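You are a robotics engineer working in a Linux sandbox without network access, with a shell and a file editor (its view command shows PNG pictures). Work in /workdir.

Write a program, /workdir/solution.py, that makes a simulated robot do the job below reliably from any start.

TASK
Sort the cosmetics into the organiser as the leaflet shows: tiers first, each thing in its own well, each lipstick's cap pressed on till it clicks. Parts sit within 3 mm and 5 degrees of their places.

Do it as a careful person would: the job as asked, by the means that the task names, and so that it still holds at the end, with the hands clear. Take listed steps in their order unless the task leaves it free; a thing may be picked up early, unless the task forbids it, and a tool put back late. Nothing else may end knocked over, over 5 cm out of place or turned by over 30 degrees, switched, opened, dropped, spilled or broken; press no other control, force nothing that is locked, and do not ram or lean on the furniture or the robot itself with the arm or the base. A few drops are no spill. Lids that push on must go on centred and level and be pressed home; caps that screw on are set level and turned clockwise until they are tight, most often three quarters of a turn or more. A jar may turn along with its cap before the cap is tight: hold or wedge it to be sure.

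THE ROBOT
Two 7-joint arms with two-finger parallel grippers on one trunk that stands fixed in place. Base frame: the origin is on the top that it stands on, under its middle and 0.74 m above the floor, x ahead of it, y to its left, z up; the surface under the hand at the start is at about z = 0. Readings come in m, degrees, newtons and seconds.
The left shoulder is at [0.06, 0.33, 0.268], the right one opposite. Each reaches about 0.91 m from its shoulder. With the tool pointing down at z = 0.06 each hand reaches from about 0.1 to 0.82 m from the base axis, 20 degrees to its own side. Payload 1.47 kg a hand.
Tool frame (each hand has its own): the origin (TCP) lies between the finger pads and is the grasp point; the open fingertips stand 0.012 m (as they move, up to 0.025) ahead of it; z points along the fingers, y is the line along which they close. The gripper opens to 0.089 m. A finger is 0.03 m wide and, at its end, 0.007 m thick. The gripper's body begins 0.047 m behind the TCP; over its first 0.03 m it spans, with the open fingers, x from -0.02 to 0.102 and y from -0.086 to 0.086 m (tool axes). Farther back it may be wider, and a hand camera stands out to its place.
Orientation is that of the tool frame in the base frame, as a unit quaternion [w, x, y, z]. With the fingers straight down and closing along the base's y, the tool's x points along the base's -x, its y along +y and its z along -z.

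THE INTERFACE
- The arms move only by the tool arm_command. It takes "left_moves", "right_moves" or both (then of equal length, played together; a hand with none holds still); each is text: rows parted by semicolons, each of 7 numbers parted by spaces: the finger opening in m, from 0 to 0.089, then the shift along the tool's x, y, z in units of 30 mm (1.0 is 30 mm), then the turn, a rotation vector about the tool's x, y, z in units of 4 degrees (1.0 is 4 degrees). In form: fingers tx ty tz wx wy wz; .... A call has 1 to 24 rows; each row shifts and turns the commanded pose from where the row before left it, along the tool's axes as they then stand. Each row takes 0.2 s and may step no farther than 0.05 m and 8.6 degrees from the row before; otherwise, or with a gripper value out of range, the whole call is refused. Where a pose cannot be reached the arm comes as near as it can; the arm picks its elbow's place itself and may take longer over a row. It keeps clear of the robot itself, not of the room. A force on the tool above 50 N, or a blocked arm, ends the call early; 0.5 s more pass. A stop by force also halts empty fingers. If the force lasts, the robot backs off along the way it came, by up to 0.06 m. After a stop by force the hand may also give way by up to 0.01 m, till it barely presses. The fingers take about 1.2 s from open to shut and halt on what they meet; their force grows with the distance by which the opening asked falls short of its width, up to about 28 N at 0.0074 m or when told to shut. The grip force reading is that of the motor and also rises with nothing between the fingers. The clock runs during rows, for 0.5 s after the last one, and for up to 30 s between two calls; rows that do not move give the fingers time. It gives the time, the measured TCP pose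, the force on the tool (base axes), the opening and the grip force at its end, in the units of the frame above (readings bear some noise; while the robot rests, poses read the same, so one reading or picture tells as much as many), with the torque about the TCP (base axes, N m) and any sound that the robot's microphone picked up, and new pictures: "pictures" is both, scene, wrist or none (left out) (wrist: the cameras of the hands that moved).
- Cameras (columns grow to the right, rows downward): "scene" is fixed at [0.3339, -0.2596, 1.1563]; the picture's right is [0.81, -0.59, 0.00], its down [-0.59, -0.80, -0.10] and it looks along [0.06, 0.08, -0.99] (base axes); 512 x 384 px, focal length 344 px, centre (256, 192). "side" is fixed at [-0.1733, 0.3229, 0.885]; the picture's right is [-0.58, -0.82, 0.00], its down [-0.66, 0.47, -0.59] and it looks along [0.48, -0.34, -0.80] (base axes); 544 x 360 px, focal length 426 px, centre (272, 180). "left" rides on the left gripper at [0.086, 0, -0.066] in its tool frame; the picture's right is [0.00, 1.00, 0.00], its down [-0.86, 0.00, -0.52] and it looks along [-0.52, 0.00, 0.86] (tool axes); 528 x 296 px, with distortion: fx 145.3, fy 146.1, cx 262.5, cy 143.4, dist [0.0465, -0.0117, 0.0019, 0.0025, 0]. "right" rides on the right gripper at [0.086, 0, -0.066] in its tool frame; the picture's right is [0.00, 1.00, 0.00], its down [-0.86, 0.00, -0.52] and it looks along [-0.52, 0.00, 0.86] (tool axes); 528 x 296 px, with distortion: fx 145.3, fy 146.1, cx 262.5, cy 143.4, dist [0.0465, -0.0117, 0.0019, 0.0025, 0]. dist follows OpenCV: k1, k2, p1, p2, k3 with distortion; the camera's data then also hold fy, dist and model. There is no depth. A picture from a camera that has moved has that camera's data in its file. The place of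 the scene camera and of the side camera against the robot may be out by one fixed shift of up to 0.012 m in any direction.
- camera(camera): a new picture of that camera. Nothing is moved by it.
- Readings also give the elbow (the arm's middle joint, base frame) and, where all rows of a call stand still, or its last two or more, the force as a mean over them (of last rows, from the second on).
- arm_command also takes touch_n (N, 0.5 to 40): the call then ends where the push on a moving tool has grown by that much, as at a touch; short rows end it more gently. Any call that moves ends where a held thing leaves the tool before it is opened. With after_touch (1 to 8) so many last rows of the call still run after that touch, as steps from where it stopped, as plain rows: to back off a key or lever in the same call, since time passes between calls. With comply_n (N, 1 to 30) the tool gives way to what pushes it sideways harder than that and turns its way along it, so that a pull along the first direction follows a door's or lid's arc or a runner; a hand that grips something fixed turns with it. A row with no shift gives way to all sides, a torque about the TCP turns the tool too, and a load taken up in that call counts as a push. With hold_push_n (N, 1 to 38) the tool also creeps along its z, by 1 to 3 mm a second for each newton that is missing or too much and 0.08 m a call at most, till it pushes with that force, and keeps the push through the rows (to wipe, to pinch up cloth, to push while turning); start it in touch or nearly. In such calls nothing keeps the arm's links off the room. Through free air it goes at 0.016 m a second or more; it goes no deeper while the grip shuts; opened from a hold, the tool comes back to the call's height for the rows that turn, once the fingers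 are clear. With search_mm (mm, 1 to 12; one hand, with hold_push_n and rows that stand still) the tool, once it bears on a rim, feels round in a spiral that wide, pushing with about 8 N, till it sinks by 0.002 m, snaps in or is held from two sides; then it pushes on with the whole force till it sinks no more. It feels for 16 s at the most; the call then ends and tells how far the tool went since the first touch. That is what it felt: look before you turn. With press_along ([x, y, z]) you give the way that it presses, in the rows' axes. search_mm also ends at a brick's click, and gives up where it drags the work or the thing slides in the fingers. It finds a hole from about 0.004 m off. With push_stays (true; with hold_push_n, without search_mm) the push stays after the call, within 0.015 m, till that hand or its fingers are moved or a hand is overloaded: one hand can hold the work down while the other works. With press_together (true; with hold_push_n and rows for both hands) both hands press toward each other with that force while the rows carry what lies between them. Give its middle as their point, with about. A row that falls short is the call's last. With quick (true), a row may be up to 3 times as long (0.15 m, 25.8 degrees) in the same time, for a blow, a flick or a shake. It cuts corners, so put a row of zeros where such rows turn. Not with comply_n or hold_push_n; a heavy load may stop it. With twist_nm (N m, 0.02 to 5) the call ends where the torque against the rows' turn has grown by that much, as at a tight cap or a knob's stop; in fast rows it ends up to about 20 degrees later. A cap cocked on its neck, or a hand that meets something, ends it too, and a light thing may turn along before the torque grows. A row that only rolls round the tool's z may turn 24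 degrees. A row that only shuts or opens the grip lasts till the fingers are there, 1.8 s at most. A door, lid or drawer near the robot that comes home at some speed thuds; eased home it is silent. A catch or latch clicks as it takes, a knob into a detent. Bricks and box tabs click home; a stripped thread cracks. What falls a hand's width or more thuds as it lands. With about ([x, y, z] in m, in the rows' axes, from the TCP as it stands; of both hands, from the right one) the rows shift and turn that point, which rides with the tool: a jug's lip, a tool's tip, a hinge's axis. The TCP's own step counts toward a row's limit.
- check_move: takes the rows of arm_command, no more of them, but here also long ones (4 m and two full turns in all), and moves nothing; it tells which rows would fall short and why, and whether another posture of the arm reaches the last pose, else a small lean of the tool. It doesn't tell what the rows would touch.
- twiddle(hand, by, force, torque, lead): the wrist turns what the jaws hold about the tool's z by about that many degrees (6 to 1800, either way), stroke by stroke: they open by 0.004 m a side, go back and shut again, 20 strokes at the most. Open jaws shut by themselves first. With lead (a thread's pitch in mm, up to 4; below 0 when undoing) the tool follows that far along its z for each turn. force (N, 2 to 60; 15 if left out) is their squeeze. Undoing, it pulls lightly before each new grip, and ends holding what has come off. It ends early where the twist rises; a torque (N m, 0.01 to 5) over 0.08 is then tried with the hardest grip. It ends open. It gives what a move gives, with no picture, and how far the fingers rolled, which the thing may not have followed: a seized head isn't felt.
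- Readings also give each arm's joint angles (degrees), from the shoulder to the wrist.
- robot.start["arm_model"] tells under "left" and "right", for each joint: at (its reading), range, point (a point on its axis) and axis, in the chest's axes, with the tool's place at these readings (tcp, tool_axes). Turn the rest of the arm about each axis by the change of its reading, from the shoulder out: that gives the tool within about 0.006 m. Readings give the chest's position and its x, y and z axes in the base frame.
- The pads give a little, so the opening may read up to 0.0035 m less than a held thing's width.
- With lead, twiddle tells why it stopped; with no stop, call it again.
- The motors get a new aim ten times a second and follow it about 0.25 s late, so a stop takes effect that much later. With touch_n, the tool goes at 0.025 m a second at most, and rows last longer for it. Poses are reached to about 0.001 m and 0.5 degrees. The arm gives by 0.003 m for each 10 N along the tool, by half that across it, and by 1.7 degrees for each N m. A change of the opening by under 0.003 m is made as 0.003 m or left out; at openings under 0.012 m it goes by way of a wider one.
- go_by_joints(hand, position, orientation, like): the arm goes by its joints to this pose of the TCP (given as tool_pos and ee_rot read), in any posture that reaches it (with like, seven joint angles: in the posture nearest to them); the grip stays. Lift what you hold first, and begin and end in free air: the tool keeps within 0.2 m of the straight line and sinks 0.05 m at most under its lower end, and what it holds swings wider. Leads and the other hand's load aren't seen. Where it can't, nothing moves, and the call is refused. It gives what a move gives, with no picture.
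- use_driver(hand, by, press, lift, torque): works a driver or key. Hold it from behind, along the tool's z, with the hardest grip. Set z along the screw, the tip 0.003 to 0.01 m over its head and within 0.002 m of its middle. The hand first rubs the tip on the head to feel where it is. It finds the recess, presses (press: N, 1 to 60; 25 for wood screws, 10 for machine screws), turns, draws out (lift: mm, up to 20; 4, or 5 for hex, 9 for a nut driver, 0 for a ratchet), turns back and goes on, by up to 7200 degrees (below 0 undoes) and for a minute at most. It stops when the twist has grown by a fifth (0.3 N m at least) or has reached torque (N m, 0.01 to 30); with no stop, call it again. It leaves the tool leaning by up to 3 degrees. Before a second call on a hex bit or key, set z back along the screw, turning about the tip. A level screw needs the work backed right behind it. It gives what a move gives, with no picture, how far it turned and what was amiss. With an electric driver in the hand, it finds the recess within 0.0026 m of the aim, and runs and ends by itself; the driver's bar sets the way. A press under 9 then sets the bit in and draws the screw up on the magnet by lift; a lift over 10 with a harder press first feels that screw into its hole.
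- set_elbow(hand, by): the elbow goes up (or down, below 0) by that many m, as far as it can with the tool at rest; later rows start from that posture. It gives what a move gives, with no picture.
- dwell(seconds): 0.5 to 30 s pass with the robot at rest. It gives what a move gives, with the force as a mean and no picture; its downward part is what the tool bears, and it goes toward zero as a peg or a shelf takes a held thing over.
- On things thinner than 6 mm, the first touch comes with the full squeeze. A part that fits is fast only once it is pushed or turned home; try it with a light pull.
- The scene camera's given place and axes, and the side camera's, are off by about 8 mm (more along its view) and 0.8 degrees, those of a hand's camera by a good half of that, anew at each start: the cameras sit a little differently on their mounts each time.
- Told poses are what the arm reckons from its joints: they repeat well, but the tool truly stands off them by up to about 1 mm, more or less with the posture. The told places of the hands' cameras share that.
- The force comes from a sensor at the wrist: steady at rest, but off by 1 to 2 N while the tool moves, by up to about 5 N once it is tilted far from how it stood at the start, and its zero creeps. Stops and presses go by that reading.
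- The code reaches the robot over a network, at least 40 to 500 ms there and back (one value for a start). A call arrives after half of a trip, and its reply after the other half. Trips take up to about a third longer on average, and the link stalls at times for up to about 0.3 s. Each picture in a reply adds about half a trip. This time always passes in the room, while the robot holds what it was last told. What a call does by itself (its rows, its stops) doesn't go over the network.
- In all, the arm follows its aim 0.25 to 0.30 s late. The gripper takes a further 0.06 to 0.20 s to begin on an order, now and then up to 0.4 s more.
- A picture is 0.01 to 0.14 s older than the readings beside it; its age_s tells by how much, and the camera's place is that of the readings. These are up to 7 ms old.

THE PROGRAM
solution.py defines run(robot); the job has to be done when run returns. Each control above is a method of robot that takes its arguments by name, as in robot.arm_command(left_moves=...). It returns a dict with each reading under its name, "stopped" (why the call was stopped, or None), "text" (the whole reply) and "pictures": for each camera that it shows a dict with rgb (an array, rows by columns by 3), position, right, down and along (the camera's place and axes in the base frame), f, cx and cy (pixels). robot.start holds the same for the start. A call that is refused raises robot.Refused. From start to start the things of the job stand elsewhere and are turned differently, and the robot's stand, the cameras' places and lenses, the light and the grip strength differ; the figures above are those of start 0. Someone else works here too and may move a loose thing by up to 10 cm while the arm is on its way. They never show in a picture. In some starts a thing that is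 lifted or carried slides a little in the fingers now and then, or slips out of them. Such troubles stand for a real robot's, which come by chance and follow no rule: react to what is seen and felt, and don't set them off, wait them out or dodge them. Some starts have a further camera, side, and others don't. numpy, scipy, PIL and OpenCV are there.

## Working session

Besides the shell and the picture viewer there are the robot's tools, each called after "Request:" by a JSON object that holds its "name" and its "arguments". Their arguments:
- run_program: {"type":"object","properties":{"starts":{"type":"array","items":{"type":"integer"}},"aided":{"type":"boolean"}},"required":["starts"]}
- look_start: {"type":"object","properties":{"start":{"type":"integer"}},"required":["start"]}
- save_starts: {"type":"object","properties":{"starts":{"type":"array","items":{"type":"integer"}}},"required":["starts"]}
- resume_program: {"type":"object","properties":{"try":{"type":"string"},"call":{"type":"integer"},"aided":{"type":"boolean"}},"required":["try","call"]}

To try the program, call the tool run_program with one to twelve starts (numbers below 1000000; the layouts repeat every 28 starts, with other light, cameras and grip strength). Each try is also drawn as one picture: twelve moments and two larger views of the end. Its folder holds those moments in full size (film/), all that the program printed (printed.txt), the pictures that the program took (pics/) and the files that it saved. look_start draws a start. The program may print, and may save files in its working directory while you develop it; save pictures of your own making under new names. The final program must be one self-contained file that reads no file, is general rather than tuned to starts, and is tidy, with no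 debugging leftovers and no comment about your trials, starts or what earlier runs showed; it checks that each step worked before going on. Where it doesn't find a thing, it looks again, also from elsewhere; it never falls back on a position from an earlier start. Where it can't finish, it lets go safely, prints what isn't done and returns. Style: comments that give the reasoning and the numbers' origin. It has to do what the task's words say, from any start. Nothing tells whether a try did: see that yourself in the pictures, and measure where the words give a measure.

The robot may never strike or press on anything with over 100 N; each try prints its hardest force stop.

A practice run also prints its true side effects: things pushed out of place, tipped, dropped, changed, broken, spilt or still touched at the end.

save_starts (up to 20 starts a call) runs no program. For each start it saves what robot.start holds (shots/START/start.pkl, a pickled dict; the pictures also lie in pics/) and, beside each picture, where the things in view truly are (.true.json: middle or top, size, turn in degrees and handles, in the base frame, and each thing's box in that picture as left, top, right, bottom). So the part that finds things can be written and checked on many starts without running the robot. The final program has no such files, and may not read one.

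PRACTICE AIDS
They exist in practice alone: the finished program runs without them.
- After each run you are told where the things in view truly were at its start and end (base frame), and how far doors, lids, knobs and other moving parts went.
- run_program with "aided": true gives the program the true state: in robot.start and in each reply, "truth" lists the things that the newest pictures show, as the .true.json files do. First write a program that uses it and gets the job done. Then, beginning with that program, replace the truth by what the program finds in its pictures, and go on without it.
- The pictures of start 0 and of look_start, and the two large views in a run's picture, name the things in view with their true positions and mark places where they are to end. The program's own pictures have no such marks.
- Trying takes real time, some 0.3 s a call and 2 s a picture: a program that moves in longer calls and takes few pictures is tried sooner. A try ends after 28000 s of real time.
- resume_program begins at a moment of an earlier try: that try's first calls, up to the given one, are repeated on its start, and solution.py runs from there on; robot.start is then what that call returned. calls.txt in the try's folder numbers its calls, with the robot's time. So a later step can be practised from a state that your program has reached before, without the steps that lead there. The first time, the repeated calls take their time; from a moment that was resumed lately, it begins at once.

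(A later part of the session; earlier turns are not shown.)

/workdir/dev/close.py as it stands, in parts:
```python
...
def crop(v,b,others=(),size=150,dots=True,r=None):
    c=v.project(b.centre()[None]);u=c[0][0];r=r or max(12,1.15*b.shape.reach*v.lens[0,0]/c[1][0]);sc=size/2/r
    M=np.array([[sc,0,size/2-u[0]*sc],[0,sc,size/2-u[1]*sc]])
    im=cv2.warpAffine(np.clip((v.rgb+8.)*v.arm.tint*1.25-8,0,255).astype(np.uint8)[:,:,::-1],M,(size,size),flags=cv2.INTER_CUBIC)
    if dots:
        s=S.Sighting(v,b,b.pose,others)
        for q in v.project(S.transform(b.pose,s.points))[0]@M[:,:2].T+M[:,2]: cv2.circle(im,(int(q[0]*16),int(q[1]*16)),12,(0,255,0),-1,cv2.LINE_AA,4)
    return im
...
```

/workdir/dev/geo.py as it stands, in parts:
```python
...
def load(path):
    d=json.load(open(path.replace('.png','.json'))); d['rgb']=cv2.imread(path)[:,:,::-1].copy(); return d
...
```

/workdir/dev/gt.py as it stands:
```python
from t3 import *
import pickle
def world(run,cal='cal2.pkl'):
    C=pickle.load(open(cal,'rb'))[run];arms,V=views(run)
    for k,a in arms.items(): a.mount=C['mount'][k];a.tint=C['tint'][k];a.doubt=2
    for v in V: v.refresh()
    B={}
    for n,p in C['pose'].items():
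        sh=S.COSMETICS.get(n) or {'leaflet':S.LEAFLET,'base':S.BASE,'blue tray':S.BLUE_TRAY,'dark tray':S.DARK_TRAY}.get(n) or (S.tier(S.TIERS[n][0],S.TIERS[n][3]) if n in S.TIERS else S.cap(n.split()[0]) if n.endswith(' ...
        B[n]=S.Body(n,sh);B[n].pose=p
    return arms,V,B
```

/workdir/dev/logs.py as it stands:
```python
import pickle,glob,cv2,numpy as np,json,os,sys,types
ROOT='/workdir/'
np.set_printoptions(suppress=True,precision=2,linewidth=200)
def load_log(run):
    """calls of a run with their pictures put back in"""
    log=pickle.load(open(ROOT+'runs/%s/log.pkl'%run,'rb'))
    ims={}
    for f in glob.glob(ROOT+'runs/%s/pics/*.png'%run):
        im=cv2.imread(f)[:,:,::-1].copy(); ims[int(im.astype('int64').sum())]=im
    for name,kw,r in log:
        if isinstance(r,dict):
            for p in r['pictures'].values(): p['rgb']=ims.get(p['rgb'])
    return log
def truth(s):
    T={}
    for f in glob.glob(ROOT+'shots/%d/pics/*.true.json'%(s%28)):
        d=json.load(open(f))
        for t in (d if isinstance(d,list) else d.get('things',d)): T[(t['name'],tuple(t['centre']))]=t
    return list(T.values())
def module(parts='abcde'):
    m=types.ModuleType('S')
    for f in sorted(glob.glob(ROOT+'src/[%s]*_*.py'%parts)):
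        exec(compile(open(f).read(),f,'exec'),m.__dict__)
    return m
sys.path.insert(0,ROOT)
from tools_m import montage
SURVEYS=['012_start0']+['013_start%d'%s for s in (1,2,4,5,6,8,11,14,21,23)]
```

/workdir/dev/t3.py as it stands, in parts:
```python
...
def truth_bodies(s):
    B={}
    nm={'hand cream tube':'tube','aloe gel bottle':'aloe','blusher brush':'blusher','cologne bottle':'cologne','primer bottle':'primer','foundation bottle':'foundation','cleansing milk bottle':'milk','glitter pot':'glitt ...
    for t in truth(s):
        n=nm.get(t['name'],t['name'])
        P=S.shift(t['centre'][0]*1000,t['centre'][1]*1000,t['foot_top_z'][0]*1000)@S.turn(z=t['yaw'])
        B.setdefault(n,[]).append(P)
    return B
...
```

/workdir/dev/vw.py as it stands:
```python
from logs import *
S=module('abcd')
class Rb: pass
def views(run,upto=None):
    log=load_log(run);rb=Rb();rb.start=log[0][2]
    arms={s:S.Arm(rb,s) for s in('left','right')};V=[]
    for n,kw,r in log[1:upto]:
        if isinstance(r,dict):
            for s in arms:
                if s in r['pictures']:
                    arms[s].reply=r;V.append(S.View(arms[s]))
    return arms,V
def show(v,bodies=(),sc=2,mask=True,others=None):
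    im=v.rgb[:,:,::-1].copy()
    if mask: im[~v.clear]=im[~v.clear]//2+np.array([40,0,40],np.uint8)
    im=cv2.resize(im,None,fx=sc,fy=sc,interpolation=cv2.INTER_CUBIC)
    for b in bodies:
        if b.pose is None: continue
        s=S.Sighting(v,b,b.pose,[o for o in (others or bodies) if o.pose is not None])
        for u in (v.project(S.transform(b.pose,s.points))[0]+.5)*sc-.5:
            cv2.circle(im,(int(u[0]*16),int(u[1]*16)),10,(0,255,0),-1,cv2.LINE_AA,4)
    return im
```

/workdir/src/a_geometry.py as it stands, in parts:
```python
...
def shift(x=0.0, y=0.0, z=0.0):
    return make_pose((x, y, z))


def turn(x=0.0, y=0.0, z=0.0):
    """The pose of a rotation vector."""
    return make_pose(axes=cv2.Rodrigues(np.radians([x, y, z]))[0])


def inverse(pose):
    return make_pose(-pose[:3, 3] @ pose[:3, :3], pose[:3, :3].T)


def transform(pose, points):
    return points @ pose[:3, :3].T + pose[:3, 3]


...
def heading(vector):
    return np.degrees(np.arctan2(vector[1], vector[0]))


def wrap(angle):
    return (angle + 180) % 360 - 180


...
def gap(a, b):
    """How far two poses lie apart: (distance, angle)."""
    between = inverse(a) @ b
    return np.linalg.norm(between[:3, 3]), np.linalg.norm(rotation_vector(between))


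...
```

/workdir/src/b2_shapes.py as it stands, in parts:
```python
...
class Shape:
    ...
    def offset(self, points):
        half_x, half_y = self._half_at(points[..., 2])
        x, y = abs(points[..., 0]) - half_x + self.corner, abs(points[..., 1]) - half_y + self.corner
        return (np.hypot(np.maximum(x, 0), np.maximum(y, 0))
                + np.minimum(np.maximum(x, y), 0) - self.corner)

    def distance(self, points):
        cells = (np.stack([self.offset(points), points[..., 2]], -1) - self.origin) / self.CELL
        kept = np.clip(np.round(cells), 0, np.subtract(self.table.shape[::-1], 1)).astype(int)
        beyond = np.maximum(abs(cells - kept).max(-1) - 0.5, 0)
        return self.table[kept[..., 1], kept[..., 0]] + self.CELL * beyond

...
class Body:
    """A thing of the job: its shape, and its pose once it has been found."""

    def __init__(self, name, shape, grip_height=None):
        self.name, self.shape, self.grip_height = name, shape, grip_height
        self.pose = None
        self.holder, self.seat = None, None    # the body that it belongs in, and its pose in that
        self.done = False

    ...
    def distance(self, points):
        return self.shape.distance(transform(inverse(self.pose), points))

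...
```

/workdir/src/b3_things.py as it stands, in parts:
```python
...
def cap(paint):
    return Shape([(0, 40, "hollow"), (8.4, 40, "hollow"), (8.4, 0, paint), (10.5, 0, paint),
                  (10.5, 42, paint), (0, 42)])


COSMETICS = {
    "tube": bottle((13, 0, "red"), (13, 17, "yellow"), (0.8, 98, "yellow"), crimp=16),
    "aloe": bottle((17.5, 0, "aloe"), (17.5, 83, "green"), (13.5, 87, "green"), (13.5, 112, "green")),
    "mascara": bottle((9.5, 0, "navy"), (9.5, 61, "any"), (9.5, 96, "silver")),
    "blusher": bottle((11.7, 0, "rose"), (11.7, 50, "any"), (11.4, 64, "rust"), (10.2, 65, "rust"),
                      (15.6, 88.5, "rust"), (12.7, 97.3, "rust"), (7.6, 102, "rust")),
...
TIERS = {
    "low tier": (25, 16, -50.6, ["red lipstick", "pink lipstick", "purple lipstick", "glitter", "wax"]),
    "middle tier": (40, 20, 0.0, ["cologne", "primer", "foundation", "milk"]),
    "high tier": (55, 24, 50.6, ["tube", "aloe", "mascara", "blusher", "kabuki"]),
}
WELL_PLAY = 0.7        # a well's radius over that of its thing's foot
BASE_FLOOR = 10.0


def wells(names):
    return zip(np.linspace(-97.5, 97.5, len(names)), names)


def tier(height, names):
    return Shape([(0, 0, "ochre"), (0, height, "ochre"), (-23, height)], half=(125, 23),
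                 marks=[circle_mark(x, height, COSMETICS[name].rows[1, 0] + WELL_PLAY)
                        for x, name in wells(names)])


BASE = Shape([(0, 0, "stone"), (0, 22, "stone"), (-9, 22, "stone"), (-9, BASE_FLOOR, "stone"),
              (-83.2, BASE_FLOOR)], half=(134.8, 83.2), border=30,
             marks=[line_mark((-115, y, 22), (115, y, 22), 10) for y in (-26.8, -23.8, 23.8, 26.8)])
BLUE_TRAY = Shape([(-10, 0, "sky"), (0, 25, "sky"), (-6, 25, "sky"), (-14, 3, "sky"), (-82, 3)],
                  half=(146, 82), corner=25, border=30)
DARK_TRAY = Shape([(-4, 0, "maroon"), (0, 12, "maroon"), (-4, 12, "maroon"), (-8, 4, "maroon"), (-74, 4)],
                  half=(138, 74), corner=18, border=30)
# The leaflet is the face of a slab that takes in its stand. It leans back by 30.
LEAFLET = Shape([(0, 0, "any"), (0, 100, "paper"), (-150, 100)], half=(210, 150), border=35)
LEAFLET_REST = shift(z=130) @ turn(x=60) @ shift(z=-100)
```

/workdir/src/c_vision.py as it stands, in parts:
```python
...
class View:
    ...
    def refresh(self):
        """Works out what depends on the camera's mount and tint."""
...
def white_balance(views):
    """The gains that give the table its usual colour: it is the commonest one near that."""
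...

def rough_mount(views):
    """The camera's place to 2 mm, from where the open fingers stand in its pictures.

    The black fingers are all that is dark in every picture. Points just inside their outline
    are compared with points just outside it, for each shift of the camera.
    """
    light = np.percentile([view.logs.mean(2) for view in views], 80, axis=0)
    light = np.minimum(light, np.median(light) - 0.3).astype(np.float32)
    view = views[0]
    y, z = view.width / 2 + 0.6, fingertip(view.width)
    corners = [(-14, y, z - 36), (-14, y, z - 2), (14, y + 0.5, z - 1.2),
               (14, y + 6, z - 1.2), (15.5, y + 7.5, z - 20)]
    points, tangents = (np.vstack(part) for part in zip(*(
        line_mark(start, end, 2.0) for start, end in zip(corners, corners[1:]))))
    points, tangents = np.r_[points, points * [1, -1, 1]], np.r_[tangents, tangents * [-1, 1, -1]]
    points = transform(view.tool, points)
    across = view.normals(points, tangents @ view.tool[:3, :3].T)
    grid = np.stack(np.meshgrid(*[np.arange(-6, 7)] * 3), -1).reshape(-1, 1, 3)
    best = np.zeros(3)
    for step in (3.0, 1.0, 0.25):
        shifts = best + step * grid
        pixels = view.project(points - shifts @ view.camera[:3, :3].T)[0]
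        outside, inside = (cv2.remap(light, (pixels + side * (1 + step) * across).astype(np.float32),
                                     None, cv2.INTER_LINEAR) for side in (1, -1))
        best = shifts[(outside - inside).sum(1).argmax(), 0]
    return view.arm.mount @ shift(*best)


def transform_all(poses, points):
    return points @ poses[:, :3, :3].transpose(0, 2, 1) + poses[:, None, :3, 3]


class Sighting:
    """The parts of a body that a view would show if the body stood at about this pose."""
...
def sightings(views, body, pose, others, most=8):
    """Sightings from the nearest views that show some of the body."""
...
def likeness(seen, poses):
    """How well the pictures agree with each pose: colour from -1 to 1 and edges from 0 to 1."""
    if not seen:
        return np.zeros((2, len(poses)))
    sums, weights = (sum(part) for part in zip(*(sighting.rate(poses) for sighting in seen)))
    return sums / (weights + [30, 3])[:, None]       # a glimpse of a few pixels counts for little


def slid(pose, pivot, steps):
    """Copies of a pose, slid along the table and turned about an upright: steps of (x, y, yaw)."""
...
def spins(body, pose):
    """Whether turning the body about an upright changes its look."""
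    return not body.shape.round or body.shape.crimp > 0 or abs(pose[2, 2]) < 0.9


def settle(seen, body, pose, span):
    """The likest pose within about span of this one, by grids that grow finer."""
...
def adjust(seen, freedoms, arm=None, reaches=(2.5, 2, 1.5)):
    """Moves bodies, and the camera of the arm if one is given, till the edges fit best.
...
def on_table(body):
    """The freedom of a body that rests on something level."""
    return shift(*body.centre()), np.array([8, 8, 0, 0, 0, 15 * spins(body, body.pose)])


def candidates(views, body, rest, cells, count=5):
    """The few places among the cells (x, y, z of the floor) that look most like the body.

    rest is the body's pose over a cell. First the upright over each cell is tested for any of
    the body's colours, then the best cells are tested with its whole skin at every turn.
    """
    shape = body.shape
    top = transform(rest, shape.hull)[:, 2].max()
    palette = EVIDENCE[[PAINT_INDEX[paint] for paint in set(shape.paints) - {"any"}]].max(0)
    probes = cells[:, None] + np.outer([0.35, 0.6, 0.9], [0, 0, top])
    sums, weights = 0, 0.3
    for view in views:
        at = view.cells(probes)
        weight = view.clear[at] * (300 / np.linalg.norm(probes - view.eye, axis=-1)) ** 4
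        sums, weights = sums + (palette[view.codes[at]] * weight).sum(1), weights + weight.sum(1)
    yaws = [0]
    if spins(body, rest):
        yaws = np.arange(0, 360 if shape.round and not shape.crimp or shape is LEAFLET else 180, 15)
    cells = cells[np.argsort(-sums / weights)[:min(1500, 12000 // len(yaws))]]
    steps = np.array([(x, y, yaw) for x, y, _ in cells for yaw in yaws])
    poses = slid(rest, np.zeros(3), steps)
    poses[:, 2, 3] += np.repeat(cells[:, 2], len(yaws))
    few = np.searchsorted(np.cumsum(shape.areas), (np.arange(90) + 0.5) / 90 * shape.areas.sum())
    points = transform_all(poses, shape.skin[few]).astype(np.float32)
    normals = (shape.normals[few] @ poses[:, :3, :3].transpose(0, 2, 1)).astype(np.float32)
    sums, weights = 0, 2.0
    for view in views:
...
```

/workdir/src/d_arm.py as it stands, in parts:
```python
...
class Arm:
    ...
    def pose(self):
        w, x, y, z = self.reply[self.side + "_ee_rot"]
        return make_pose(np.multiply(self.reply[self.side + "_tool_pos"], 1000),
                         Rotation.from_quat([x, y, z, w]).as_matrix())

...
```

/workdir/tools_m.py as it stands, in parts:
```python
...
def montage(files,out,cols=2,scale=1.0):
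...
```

View /workdir/tmp/a.png

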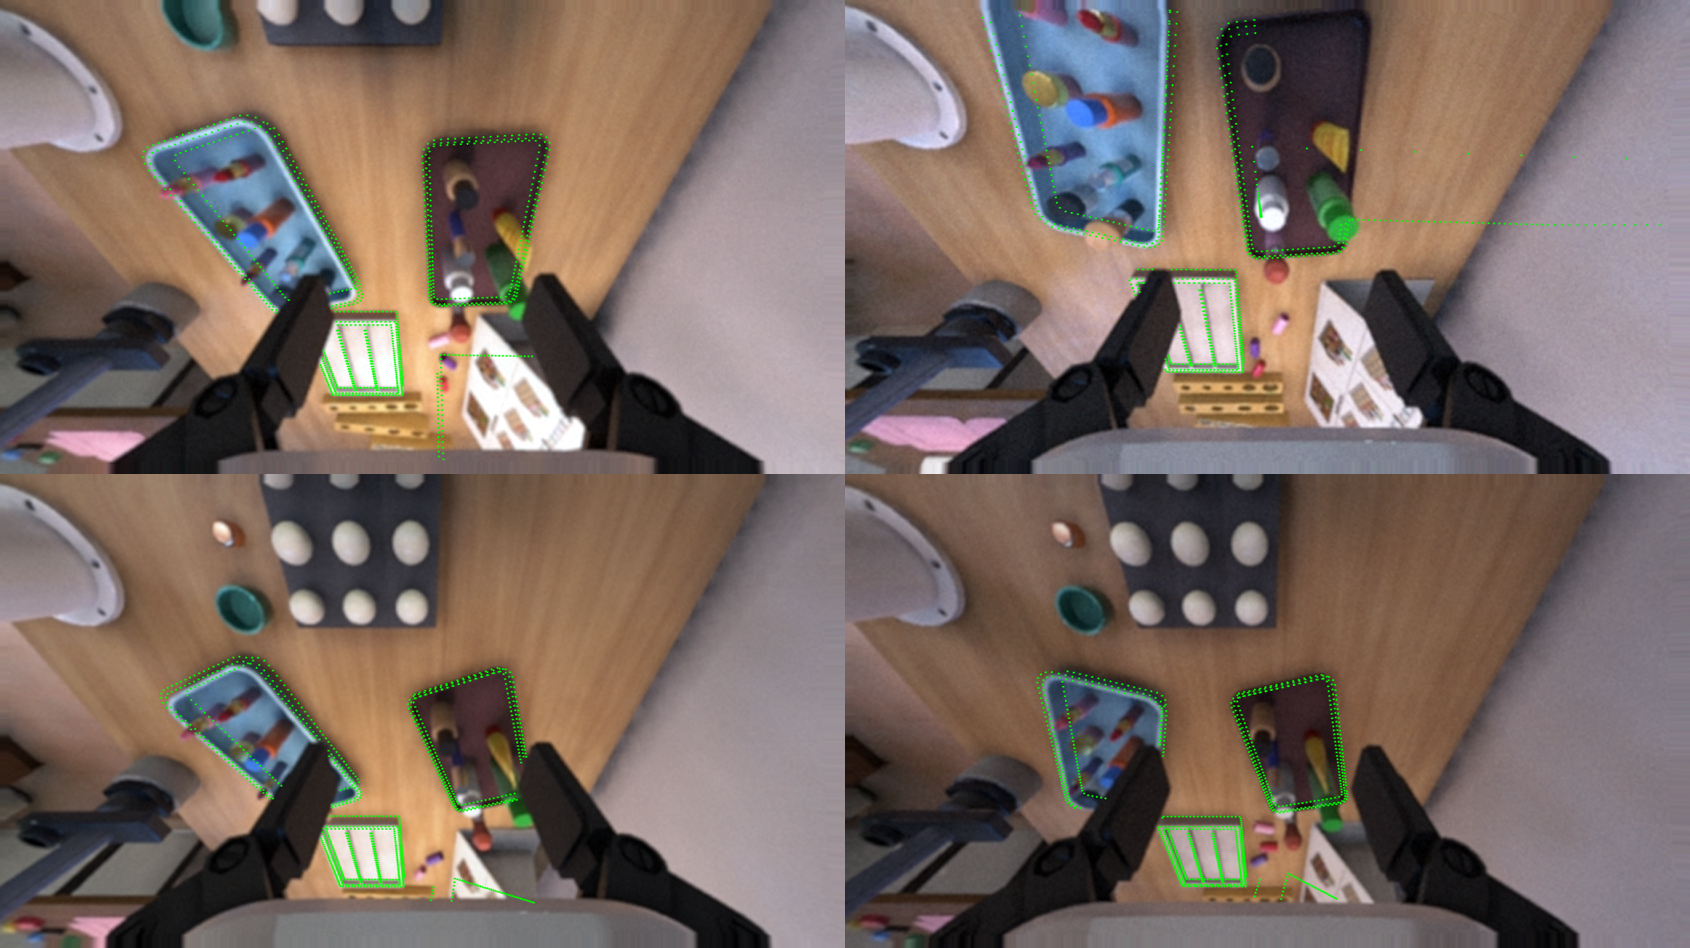

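```bash
cd /workdir && python3 - <<'E'
p='src/c_vision.py';s=open(p).read()
s=s.replace("def candidates(views, body, rest, cells, count=5):","def candidates(views, body, rest, cells, yaws, count):")
s=s.replace('''    yaws = [0]
    if spins(body, rest):
        yaws = np.arange(0, 360 if shape.round and not shape.crimp or shape is LEAFLET else 180, 15)
''','')
open(p,'w').write(s)
E
cd dev && cat > t10.py <<'E'
from gt import *
import time
OUT=pickle.load(open('cal3.pkl','rb'));ims=[]
for run in SURVEYS:
    arms,V,B=world(run,'cal3.pkl');K=[];t=time.time();print(run,end=' ')
    for n,sh,rest,xs in (('leaflet',S.LEAFLET,S.LEAFLET_REST,(500,850)),):
        b=S.Body(n,sh);st=min(25,sh.half.min()/3.5)
        cells=np.stack(np.meshgrid(np.arange(*xs,st),np.arange(-600,550,st),[0]),-1).reshape(-1,3)
        res=[]
        for p in S.candidates(V,b,rest,cells,np.arange(-120,-59,10),3):
            p=S.settle(S.sightings(V,b,p,K),b,p,st);p=S.settle(S.sightings(V,b,p,K),b,p,st);l=S.likeness(S.sightings(V,b,p,K),p[None])[:,0];res.append((l.sum(),l,p))
        res.sort(key=lambda r:-r[0]);b.pose=res[0][2];K.append(b);OUT[run]['pose'][n]=b.pose
        print('  ',n,b.pose[:2,3].round(),round(S.heading(b.pose[:3,0]),1),*[r[1] for r in res[:2]],B['base'].pose[:2,3].round(),end=' |')
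    print(round(time.time()-t))
    if len(ims)<4: ims.append(show([v for v in V if v.arm.side=='right'][6],K,mask=False))
pickle.dump(OUT,open('cal3.pkl','wb'))
montage(ims,'../tmp/a.png',2,.7)
E
python3 t10.py
```

```text
012_start0    leaflet [586. -56.] -57.8 [0.14 0.19] [-0.03  0.17] [ 328. -160.] |1
013_start1    leaflet [ 598. -470.] -55.6 [0.06 0.19] [-0.06  0.23] [328. -60.] |1
013_start2    leaflet [ 590. -539.] -123.8 [0.19 0.29] [0.04 0.16] [ 329. -258.] |1
013_start4    leaflet [ 562. -455.] -57.0 [0.14 0.23] [0.08 0.23] [ 328. -260.] |1
013_start5    leaflet [631. 251.] -124.8 [0.04 0.22] [0.07 0.15] [328.  -9.] |1
013_start6    leaflet [943. 306.] -90.2 [0.74 0.44] [0.11 0.16] [ 328. -161.] |1
013_start8    leaflet [844. 417.] -89.8 [0.86 0.54] [0.34 0.28] [ 228. -159.] |1
013_start11    leaflet [842. 427.] -90.2 [0.79 0.47] [0.36 0.21] [ 228. -109.] |1
013_start14    leaflet [ 884. -543.] -94.2 [0.84 0.34] [0.3  0.16] [278.  41.] |1
013_start21    leaflet [893. 175.] -90.9 [0.74 0.42] [0.76 0.38] [ 278. -211.] |1
013_start23    leaflet [ 597. -474.] -56.8 [0.25 0.25] [-0.01  0.18] [ 327. -360.] |1
```

View /workdir/tmp/a.png

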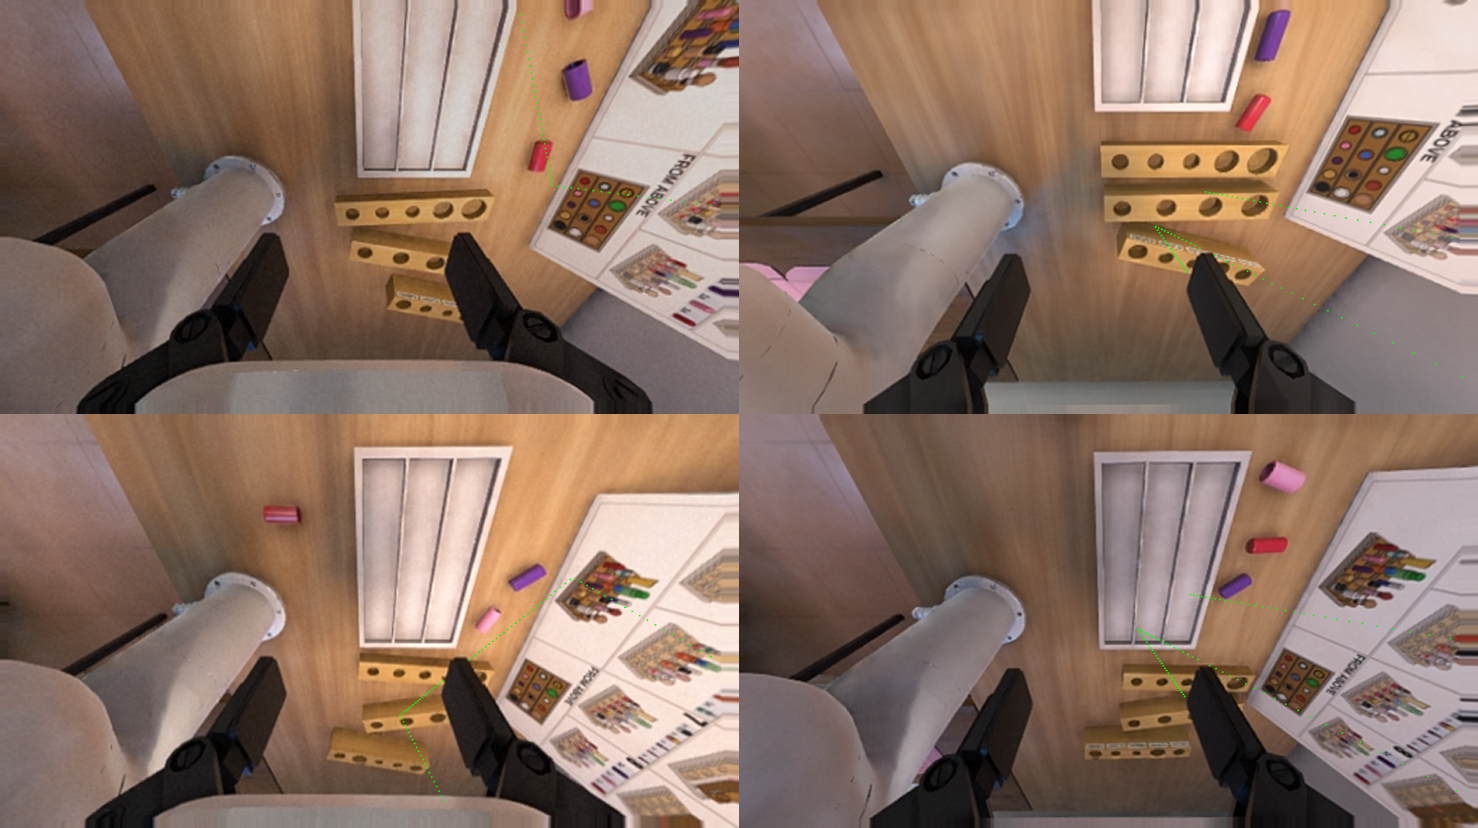

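```bash
cd /workdir && python3 - <<'E'
p='src/c_vision.py';s=open(p).read()
s=s.replace('''def rough_mount(''','''def bare_table(views, points):
    """From -1 to 1: how sure it is that wood shows at these points, in the two best views."""
    evidence = [np.full(points.shape[:-1], -1.0)] * 2
    for view in views:
        cells = view.cells(points)
        near = np.linalg.norm(points - view.eye, axis=-1) < 650
        evidence.append(np.where(view.clear[cells] & near,
                                 EVIDENCE[PAINT_INDEX["wood"], view.codes[cells]], -1))
    return np.sort(evidence, axis=0)[-2:].mean(0)


def rough_mount(''')
open(p,'w').write(s)
E
cd dev && cat > t10.py <<'E'
from gt import *
import time
OUT=pickle.load(open('cal3.pkl','rb'));ims=[]
for run in SURVEYS:
    arms,V,B=world(run,'cal3.pkl')
    g=np.stack(np.meshgrid(np.arange(0,850,4),np.arange(-850,700,4),[0],indexing='ij'),-1)[::-1,::-1,0]
    m=S.bare_table(V,g);ims.append(cv2.cvtColor(((m+1)*127).astype(np.uint8),cv2.COLOR_GRAY2BGR))
montage(ims,'../tmp/a.png',4,1)
E
python3 t10.py
```

```text
(no output)
```

View /workdir/tmp/a.png

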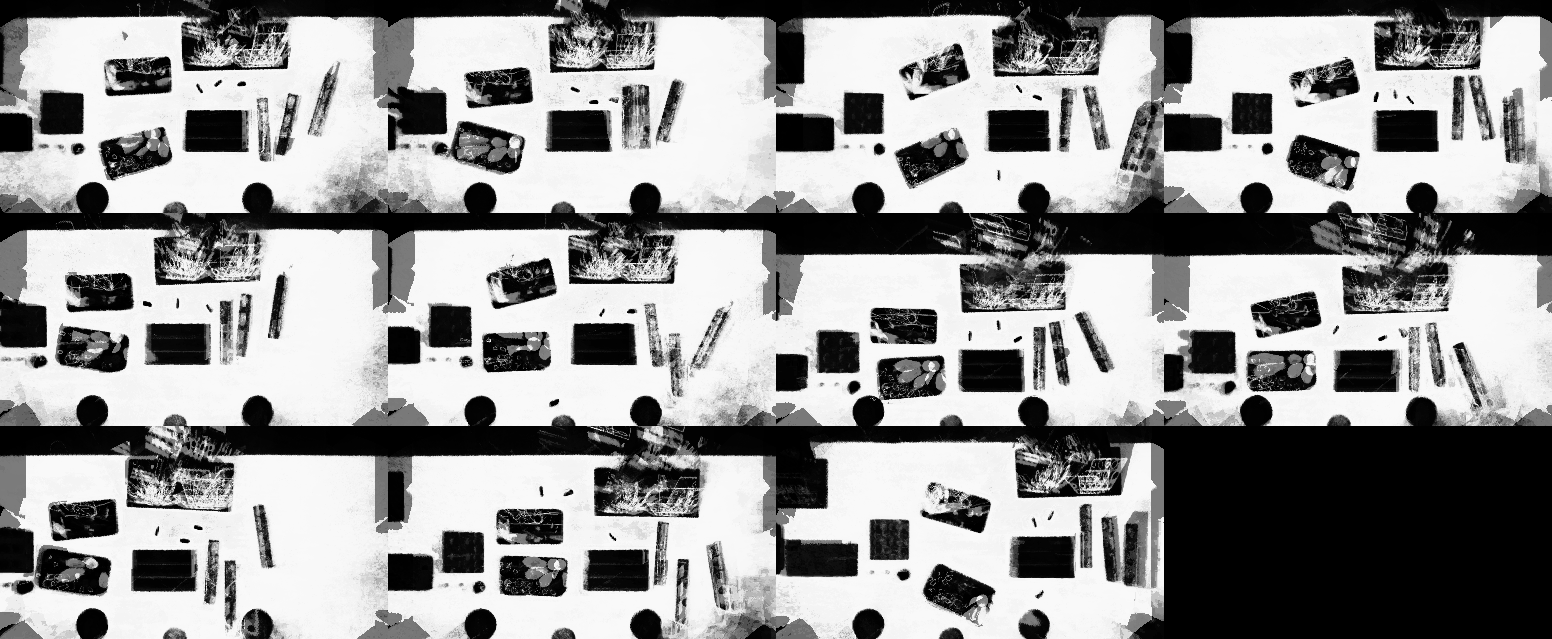

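```bash
cd /workdir && cat > src/e_scene.py <<'E'
# ---------------------------------------------------------------------------------------------
# Finding things
# ---------------------------------------------------------------------------------------------

def grid_points(xs, ys, step):
    return np.stack(np.meshgrid(np.arange(*xs, step), np.arange(*ys, step), [0.0]), -1).reshape(-1, 3)


def lying(shape):
    """The pose of a round thing that has rolled on to its side, with its middle over the origin."""
    foot = shape.rows[shape.rows[:, 1] < 1, 0].max()
    slopes = (shape.rows[:, 0] - foot) / np.maximum(shape.rows[:, 1], 1)
    tilt = np.degrees(np.arctan(slopes.max()))
    return shift(-shape.height / 2, 0, foot) @ turn(y=90 - tilt)


class Scene:
    """Where all things are, as far as the pictures have shown."""

    REACHED = (90, 720), (-800, 620)     # the part of the table that a hand can get to

    def __init__(self):
        self.leaflet, self.base = Body("leaflet", LEAFLET), Body("base", BASE)
        self.trays = [Body("blue tray", BLUE_TRAY), Body("dark tray", DARK_TRAY)]
        self.tiers, self.cosmetics, self.caps = [], [], []
        for name, (height, depth, y, names) in TIERS.items():
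            self.tiers.append(Body(name, tier(height, names), self.base, shift(0, y, BASE_FLOOR)))
            row = [Body(name, COSMETICS[name], self.tiers[-1], shift(x, 0, height - depth))
                   for x, name in wells(names)]
            self.cosmetics = row + self.cosmetics
        for body in self.cosmetics:
            if body.name.endswith("lipstick"):
                paint = body.name.split()[0]
                self.caps.append(Body(paint + " cap", cap(paint), body, shift(z=CAP_SEAT)))
        self.parts = self.tiers + self.cosmetics + self.caps

    def known(self):
        return [body for body in [self.leaflet, self.base] + self.trays + self.parts
                if body.pose is not None]

    def floor(self, points):
        """The height of what a loose thing would rest on at these points."""
        heights = np.zeros(len(points))
        for tray in self.trays:
            if tray.pose is not None:
                inside = tray.shape.offset(transform(inverse(tray.pose), points)) < 0
                heights[inside] = tray.shape.rows[-1, 1]
        return heights

    def judge(self, views, body, pose, span):
        """Settles a guess. Gives the pose's merit, up to 2, and the pose."""
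        others = self.known()
        for span in (span, 3):
            pose = settle(sightings(views, body, pose, others, 5), body, pose, span)
        return likeness(sightings(views, body, pose, others), pose[None]).sum(), pose

    def guesses(self, views, body, rest, cells, count, step):
        """The likest places among the cells, best first, each with its merit."""
        shape = body.shape
        cells = np.c_[cells[:, :2], self.floor(cells) if shape.round else cells[:, 2]]
        for other in self.known():
            if other is not body and other not in self.trays:
                cells = cells[other.distance(cells + [0, 0, 9]) > 4]
        whole_turn = shape.round and not (shape.crimp and rest[2, 2] > 0.9)
        yaws = np.arange(0, 360 if whole_turn else 180, 15) if spins(body, rest) else [0]
        found = [self.judge(views, body, pose, step)
                 for pose in candidates(views, body, rest, cells, yaws, count)]
        return sorted(found, key=lambda guess: -guess[0])

    def find_leaflet(self, views):
        """Its footprint has bare wood before it and on both sides. It faces the robot."""
        line = np.linspace(0, 1, 12)[:, None]
        sides = [(-200, -75) + line * (400, 0), (-210, -65) + line * (0, 120), (210, -65) + line * (0, 120)]
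        points = np.array([[side + way * np.array(out) for side, out in
                            zip(sides, ((0, -9), (-9, 0), (9, 0)))] for way in (1, -1)])
        cells = grid_points((0, 1100), (-1100, 1100), 4.0)
        bare = bare_table(views, cells).reshape(550, 275)
        steps = np.array([(x, y, yaw) for x, y, _ in grid_points((450, 800), (-700, 500), 8.0)
                          for yaw in range(-106, -73, 2)])
        poses = slid(np.eye(4), np.zeros(3), steps)
        placed = transform_all(poses, np.c_[points.reshape(-1, 2), np.zeros(72)])
        outside, inside = bare[(placed[..., 1] / 4 + 275.5).astype(int), (placed[..., 0] / 4 + 0.5).astype(
            int)].reshape(-1, 2, 3, 12).mean(3).transpose(1, 0, 2)
        merits = (outside - inside).mean(1)
        if merits.max() > 0.9:
            self.leaflet.pose = poses[merits.argmax()] @ LEAFLET_REST
        return merits.max()

    def find_fixed(self, views):
        for body in [self.base] + self.trays:
            if body.pose is None:
                found = self.guesses(views, body, np.eye(4), grid_points(*self.REACHED, 24.0), 3, 24)
                if found and found[0][0] > 1.0:
                    body.pose = found[0][1]
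        if self.base.pose is not None and self.base.pose[0, 1] < 0:
            self.base.pose = self.base.pose @ turn(z=180)      # its front is toward the robot

    def share_out(self, offers, least):
        """Gives each body the best place offered to it, surest first, and no place to two."""
        for merit, body, pose in sorted(offers, key=lambda offer: -offer[0]):
            if body.pose is None and merit > least:
                core = transform(pose, body.shape.skin[body.shape.areas > 0] * [0.6, 0.6, 1])
                if all(other.distance(core).min() > -1 for other in self.parts if other.pose is not None):
                    body.pose, body.merit = pose, merit

    def find_tiers(self, views, tiers):
        """The tiers look alike; their heights and their wells' sizes tell which, and which way."""
        offers = []
        for body in tiers:
            for _, pose in self.guesses(views, body, np.eye(4), grid_points(*self.REACHED, 9.0), 4, 14):
                for way in (pose, pose @ turn(z=180)):
                    merit, way = self.judge(views, body, way, 6)
                    offers.append((merit, body, way))
        self.share_out(offers, 1.0)
        return offers

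    def find_round(self, views, bodies, cells, least, fallen=False):
        offers = []
        for body in bodies:
            rest = lying(body.shape) if fallen else np.eye(4)
            for merit, pose in self.guesses(views, body, rest, cells, 3, 5):
                offers.append((merit, body, pose))
                if fallen and body in self.caps:
                    other_way = slid(pose, transform(pose, np.array([0, 0, 21.0])), np.array([[0, 0, 180]]))
                    merit, pose = self.judge(views, body, other_way[0], 3)
                    offers.append((merit, body, pose))
        self.share_out(offers, least)
        return offers


E
python3 - <<'E'
p='src/b2_shapes.py';s=open(p).read()
s=s.replace('''    def __init__(self, name, shape, grip_height=None):
        self.name, self.shape, self.grip_height = name, shape, grip_height
        self.pose = None
        self.holder, self.seat = None, None    # the body that it belongs in, and its pose in that
''','''    def __init__(self, name, shape, holder=None, seat=None):
        self.name, self.shape = name, shape
        self.holder, self.seat = holder, seat    # the body that it belongs in, and its pose in that
        self.pose = None
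''')
open(p,'w').write(s)
p='src/b3_things.py';s=open(p).read()
s=s.replace("BASE_FLOOR = 10.0\n","BASE_FLOOR = 10.0\nCAP_SEAT = 34.0        # a cap's mouth over its lipstick's foot, once it has clicked\n")
s=s.replace("half=(146, 82)","half=(142, 78)").replace(", half=(210, 150), border=35)",", half=(210, 150))")
open(p,'w').write(s)
E
sed -i "s/module('abcd')/module('abcde')/" dev/vw.py
cd dev && cat > t11.py <<'E'
from gt import *
import time
OUT=pickle.load(open('cal3.pkl','rb'));ims=[]
for run in SURVEYS[int(sys.argv[1])::2]:
    arms,V=views(run);T=truth_bodies(int(run.split('start')[1]));t=time.time()
    for a in arms.values():
        W=[v for v in V if v.arm is a];a.mount=S.rough_mount(W);a.doubt=3
        for v in W: v.refresh()
        a.tint=S.white_balance(W)
    for v in V: v.refresh()
    sc=S.Scene();ml=sc.find_leaflet(V);sc.find_fixed(V);t1=time.time()
    for a in arms.values():
        W=[v for v in V if v.arm is a];K=[sc.base]
        S.adjust([sg for b in K for sg in S.sightings(W,b,b.pose,sc.known())],{b:S.on_table(b) for b in K},a)
        for v in W: v.refresh()
    of=sc.find_tiers(V,sc.tiers);t2=time.time()
    g=S.grid_points(*sc.REACHED,5.)
    of+=sc.find_round(V,sc.cosmetics,g[sc.floor(g)>0],.5);t3=time.time()
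    of+=sc.find_round(V,sc.caps,g,.5,True);t4=time.time()
    print(run,'leaf %.2f'%ml,sc.leaflet.pose[:2,3].round(),'t',np.diff([t,t1,t2,t3,t4]).round())
    for b in sc.parts:
        if b.pose is None: print(b.name,'NONE',end=' | ');continue
        tt=T.get(b.name) or T.get(b.name.split()[-1]);e=min(np.linalg.norm((b.pose-p)[:2,3]) for p in tt) if tt else -1
        oth=max([m for m,bb,p in of if bb is b and (S.gap(p,b.pose)[0]>8 or S.gap(p,b.pose)[1]>90)]+[-1])
        ye=abs(S.wrap(S.heading(b.pose[:3,0])-S.heading(tt[0][:3,0]))) if 'tier' in b.name else 0
        print('%s %.2f/%.2f%s'%(b.name[:6],b.merit,oth,' E%.0f,%.0f'%(e,ye) if e>2 or ye>3 else ''),end=' | ')
    print()
    pickle.dump(dict(mount={k:a.mount for k,a in arms.items()},tint={k:a.tint for k,a in arms.items()},pose={b.name:b.pose for b in sc.known()}),open('../tmp/sc_%s.pkl'%run,'wb'))
E
export OMP_NUM_THREADS=1 OPENBLAS_NUM_THREADS=1; python3 t11.py 0 > ../tmp/o0 2>&1 & python3 t11.py 1 > ../tmp/o1 2>&1; wait; cat ../tmp/o0 ../tmp/o1
```

```text
012_start0 leaf 1.70 [ 729. -244.] t [ 7. 13.  7.  7.]
low ti 1.59/1.33 | middle 1.59/1.47 | high t 1.29/1.14 | tube 0.89/-1.00 | aloe 1.12/0.57 | mascar 1.11/-1.00 | blushe 1.22/0.45 | kabuki 0.78/0.04 | cologn 0.70/-0.01 | primer 1.12/0.43 | founda 0.99/0.52 | milk 1.43/0.47 | red lipstick NONE | pink l 0.54/0.47 | purple 0.56/0.37 | glitte 1.08/0.26 | wax 1.33/0.28 | red ca 0.99/0.98 | pink c 0.70/0.67 | purple 0.95/0.94 | 
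013_start2 leaf 1.39 [ 705. -380.] t [ 7. 14.  6.  7.]
low ti 1.59/1.39 E2,1 | middle 1.45/1.31 E2,0 | high tier NONE | tube 0.98/0.56 | aloe 0.86/0.25 | mascar 1.08/-1.00 | blushe 1.15/0.52 | kabuki 0.68/0.22 | cologn 0.66/-0.08 | primer 1.12/0.32 | founda 1.03/-0.02 | milk 1.51/0.79 | red li 0.51/-1.00 | pink l 0.67/0.49 | purple lipstick NONE | glitte 0.95/0.17 | wax 1.32/0.45 | red ca 0.93/0.91 | pink c 0.78/0.77 | purple 0.87/0.87 | 
013_start5 leaf 1.40 [ 729. -129.] t [ 7. 14.  8.  7.]
low ti 1.65/1.36 | middle 1.58/1.43 | high t 1.52/1.40 | tube 1.03/0.56 | aloe 1.19/0.45 | mascar 1.10/0.13 | blushe 1.17/0.69 | kabuki 0.76/-0.09 | cologn 0.55/0.08 | primer 1.17/0.37 | founda 1.08/0.53 | milk 1.42/0.52 | red lipstick NONE | pink l 0.52/0.45 | purple lipstick NONE | glitte 1.06/0.24 | wax 1.40/0.52 | red ca 0.99/0.97 | pink c 0.84/0.81 | purple 1.01/1.01 | 
013_start8 leaf 1.48 [ 617. -252.] t [ 6. 13.  6.  7.]
low ti 1.68/1.43 | middle 1.63/1.50 | high t 1.49/1.35 | tube 0.93/-1.00 | aloe 1.48/0.50 | mascar 0.92/-1.00 | blushe 1.26/0.31 | kabuki 0.74/0.15 | cologn 0.68/-0.21 | primer 1.26/-1.00 | founda 1.06/0.44 | milk 1.66/0.66 | red lipstick NONE | pink l 0.58/0.52 | purple 0.62/0.33 | glitte 0.95/0.17 | wax 1.18/0.38 | red ca 0.98/0.97 | pink c 0.86/0.83 | purple 0.95/0.94 | 
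013_start14 leaf 1.04 [680. -26.] t [ 7. 12.  6.  6.]
low ti 1.70/1.43 | middle 1.61/1.44 | high t 1.52/1.35 | tube 0.98/0.37 | aloe 1.42/0.65 | mascar 1.11/-1.00 | blushe 1.22/0.70 | kabuki 0.81/-0.02 | cologn 0.54/-0.06 | primer 0.89/0.65 | founda 1.20/0.26 | milk 1.51/0.86 | red lipstick NONE | pink l 0.53/0.39 | purple lipstick NONE | glitte 0.87/0.21 | wax 1.17/0.25 | red ca 1.05/1.04 | pink c 0.91/0.90 | purple 0.96/0.95 | 
013_start23 leaf 1.45 [ 729. -476.] t [ 7. 14.  6.  6.]
low ti 1.48/1.28 | middle 1.41/1.33 E3,0 | high t 1.38/1.29 | tube 0.93/0.62 E3,0 | aloe 0.99/0.57 E2,0 | mascar 0.79/-1.00 E3,0 | blushe 0.93/0.41 E5,0 | kabuki NONE | cologn 0.52/0.06 E3,0 | primer 0.77/0.57 E4,0 | foundation NONE | milk 1.47/0.77 E3,0 | red lipstick NONE | pink lipstick NONE | purple lipstick NONE | glitte 0.70/-0.04 | wax NONE | red ca 0.70/0.68 | pink c 0.67/0.63 | purple 0.72/0.70 | 
013_start1 leaf 1.45 [ 721. -153.] t [ 7. 14.  6.  7.]
low ti 1.56/1.30 | middle 1.60/1.42 | high t 1.46/1.34 | tube 1.01/-1.00 | aloe 1.19/0.44 | mascar 0.99/-1.00 | blushe 1.21/0.54 | kabuki 0.87/0.18 | cologn 0.64/-0.32 | primer 1.02/0.38 | founda 1.12/0.23 | milk 1.46/0.73 | red lipstick NONE | pink l 0.58/-0.03 | purple lipstick NONE | glitte 0.97/0.31 | wax 1.36/0.57 | red ca 0.99/0.99 | pink c 0.78/0.76 | purple 0.99/0.98 | 
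013_start4 leaf 1.70 [ 729. -356.] t [ 7. 13.  6.  7.]
low ti 1.60/1.36 | middle 1.47/1.31 | high t 1.28/1.14 | tube 0.79/0.60 E3,0 | aloe 1.18/0.47 | mascar 1.09/-1.00 | blushe 1.28/0.44 | kabuki 0.66/0.01 | cologn 0.76/0.10 | primer 1.23/0.19 | founda 0.91/0.05 | milk 1.70/0.73 | red lipstick NONE | pink l 0.71/0.08 | purple lipstick NONE | glitte 1.04/0.14 | wax 0.98/0.27 | red ca 1.03/1.02 | pink c 0.99/0.99 | purple 0.91/0.91 | 
013_start6 leaf 1.69 [ 729. -239.] t [ 7. 13.  7.  6.]
low ti 1.59/1.34 | middle 1.30/1.19 | high tier NONE | tube 0.95/-1.00 | aloe 1.19/0.63 | mascar 1.09/-1.00 | blushe 1.13/0.40 | kabuki 0.74/-0.02 | cologn 0.83/-0.17 | primer 1.11/0.40 | founda 1.06/0.42 | milk 1.62/0.57 | red lipstick NONE | pink l 0.52/0.45 | purple 0.52/-1.00 | glitte 0.98/0.16 | wax 1.47/0.46 | red ca 1.06/1.04 | pink c 0.83/0.79 | purple 1.02/1.00 | 
013_start11 leaf 1.35 [ 609. -225.] t [ 7. 12.  7.  7.]
low ti 1.48/1.24 | middle 1.55/1.39 | high t 1.38/1.23 | tube 0.83/0.34 | aloe 1.25/0.45 | mascar 1.02/-1.00 | blushe 1.26/0.51 | kabuki 0.77/0.10 | cologn 0.79/-0.06 | primer 1.02/0.36 | founda 1.14/0.61 | milk 1.66/0.78 | red lipstick NONE | pink lipstick NONE | purple lipstick NONE | glitte 1.01/0.14 | wax 1.30/0.63 | red ca 1.01/1.00 | pink c 0.87/0.87 | purple 0.99/0.97 | 
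013_start21 leaf 1.38 [ 649. -343.] t [ 7. 14.  7.  7.]
low ti 1.64/1.40 | middle 1.37/1.26 | high tier NONE | tube 1.01/-1.00 | aloe 1.51/0.54 | mascar 1.05/-1.00 | blushe 1.29/0.42 | kabuki 0.60/-0.06 | cologn 0.67/-0.13 | primer 1.21/0.18 | founda 0.93/0.19 | milk 1.57/0.80 | red lipstick NONE | pink l 0.70/0.54 | purple 0.59/0.42 | glitte 1.14/0.27 | wax 1.33/0.52 | red ca 1.04/1.01 | pink c 0.94/0.93 | purple 0.98/0.97 | 
```

```bash
cd /workdir/dev && cat > t12.py <<'E'
from close import *
def world2(run):
    C=pickle.load(open('../tmp/sc_%s.pkl'%run,'rb'));arms,V=views(run)
    for k,a in arms.items(): a.mount=C['mount'][k];a.tint=C['tint'][k];a.doubt=2
    for v in V: v.refresh()
    sc=S.Scene()
    for b in [sc.leaflet,sc.base]+sc.trays+sc.parts: b.pose=C['pose'].get(b.name)
    return arms,V,sc
if __name__=='__main__':
    ims=[]
    for run in ('013_start5','013_start8'):
        arms,V,sc=world2(run)
        for b in sc.trays:
            W=sorted(V,key=lambda v:-S.Sighting(v,b,b.pose,[]).pixel_counts.sum())
            for v in W[:2]:
                ims+=[crop(v,b,sc.known(),400,False)]
    montage(ims,'../tmp/a.png',4,1)
E
python3 t12.py
```

```text
(no output)
```

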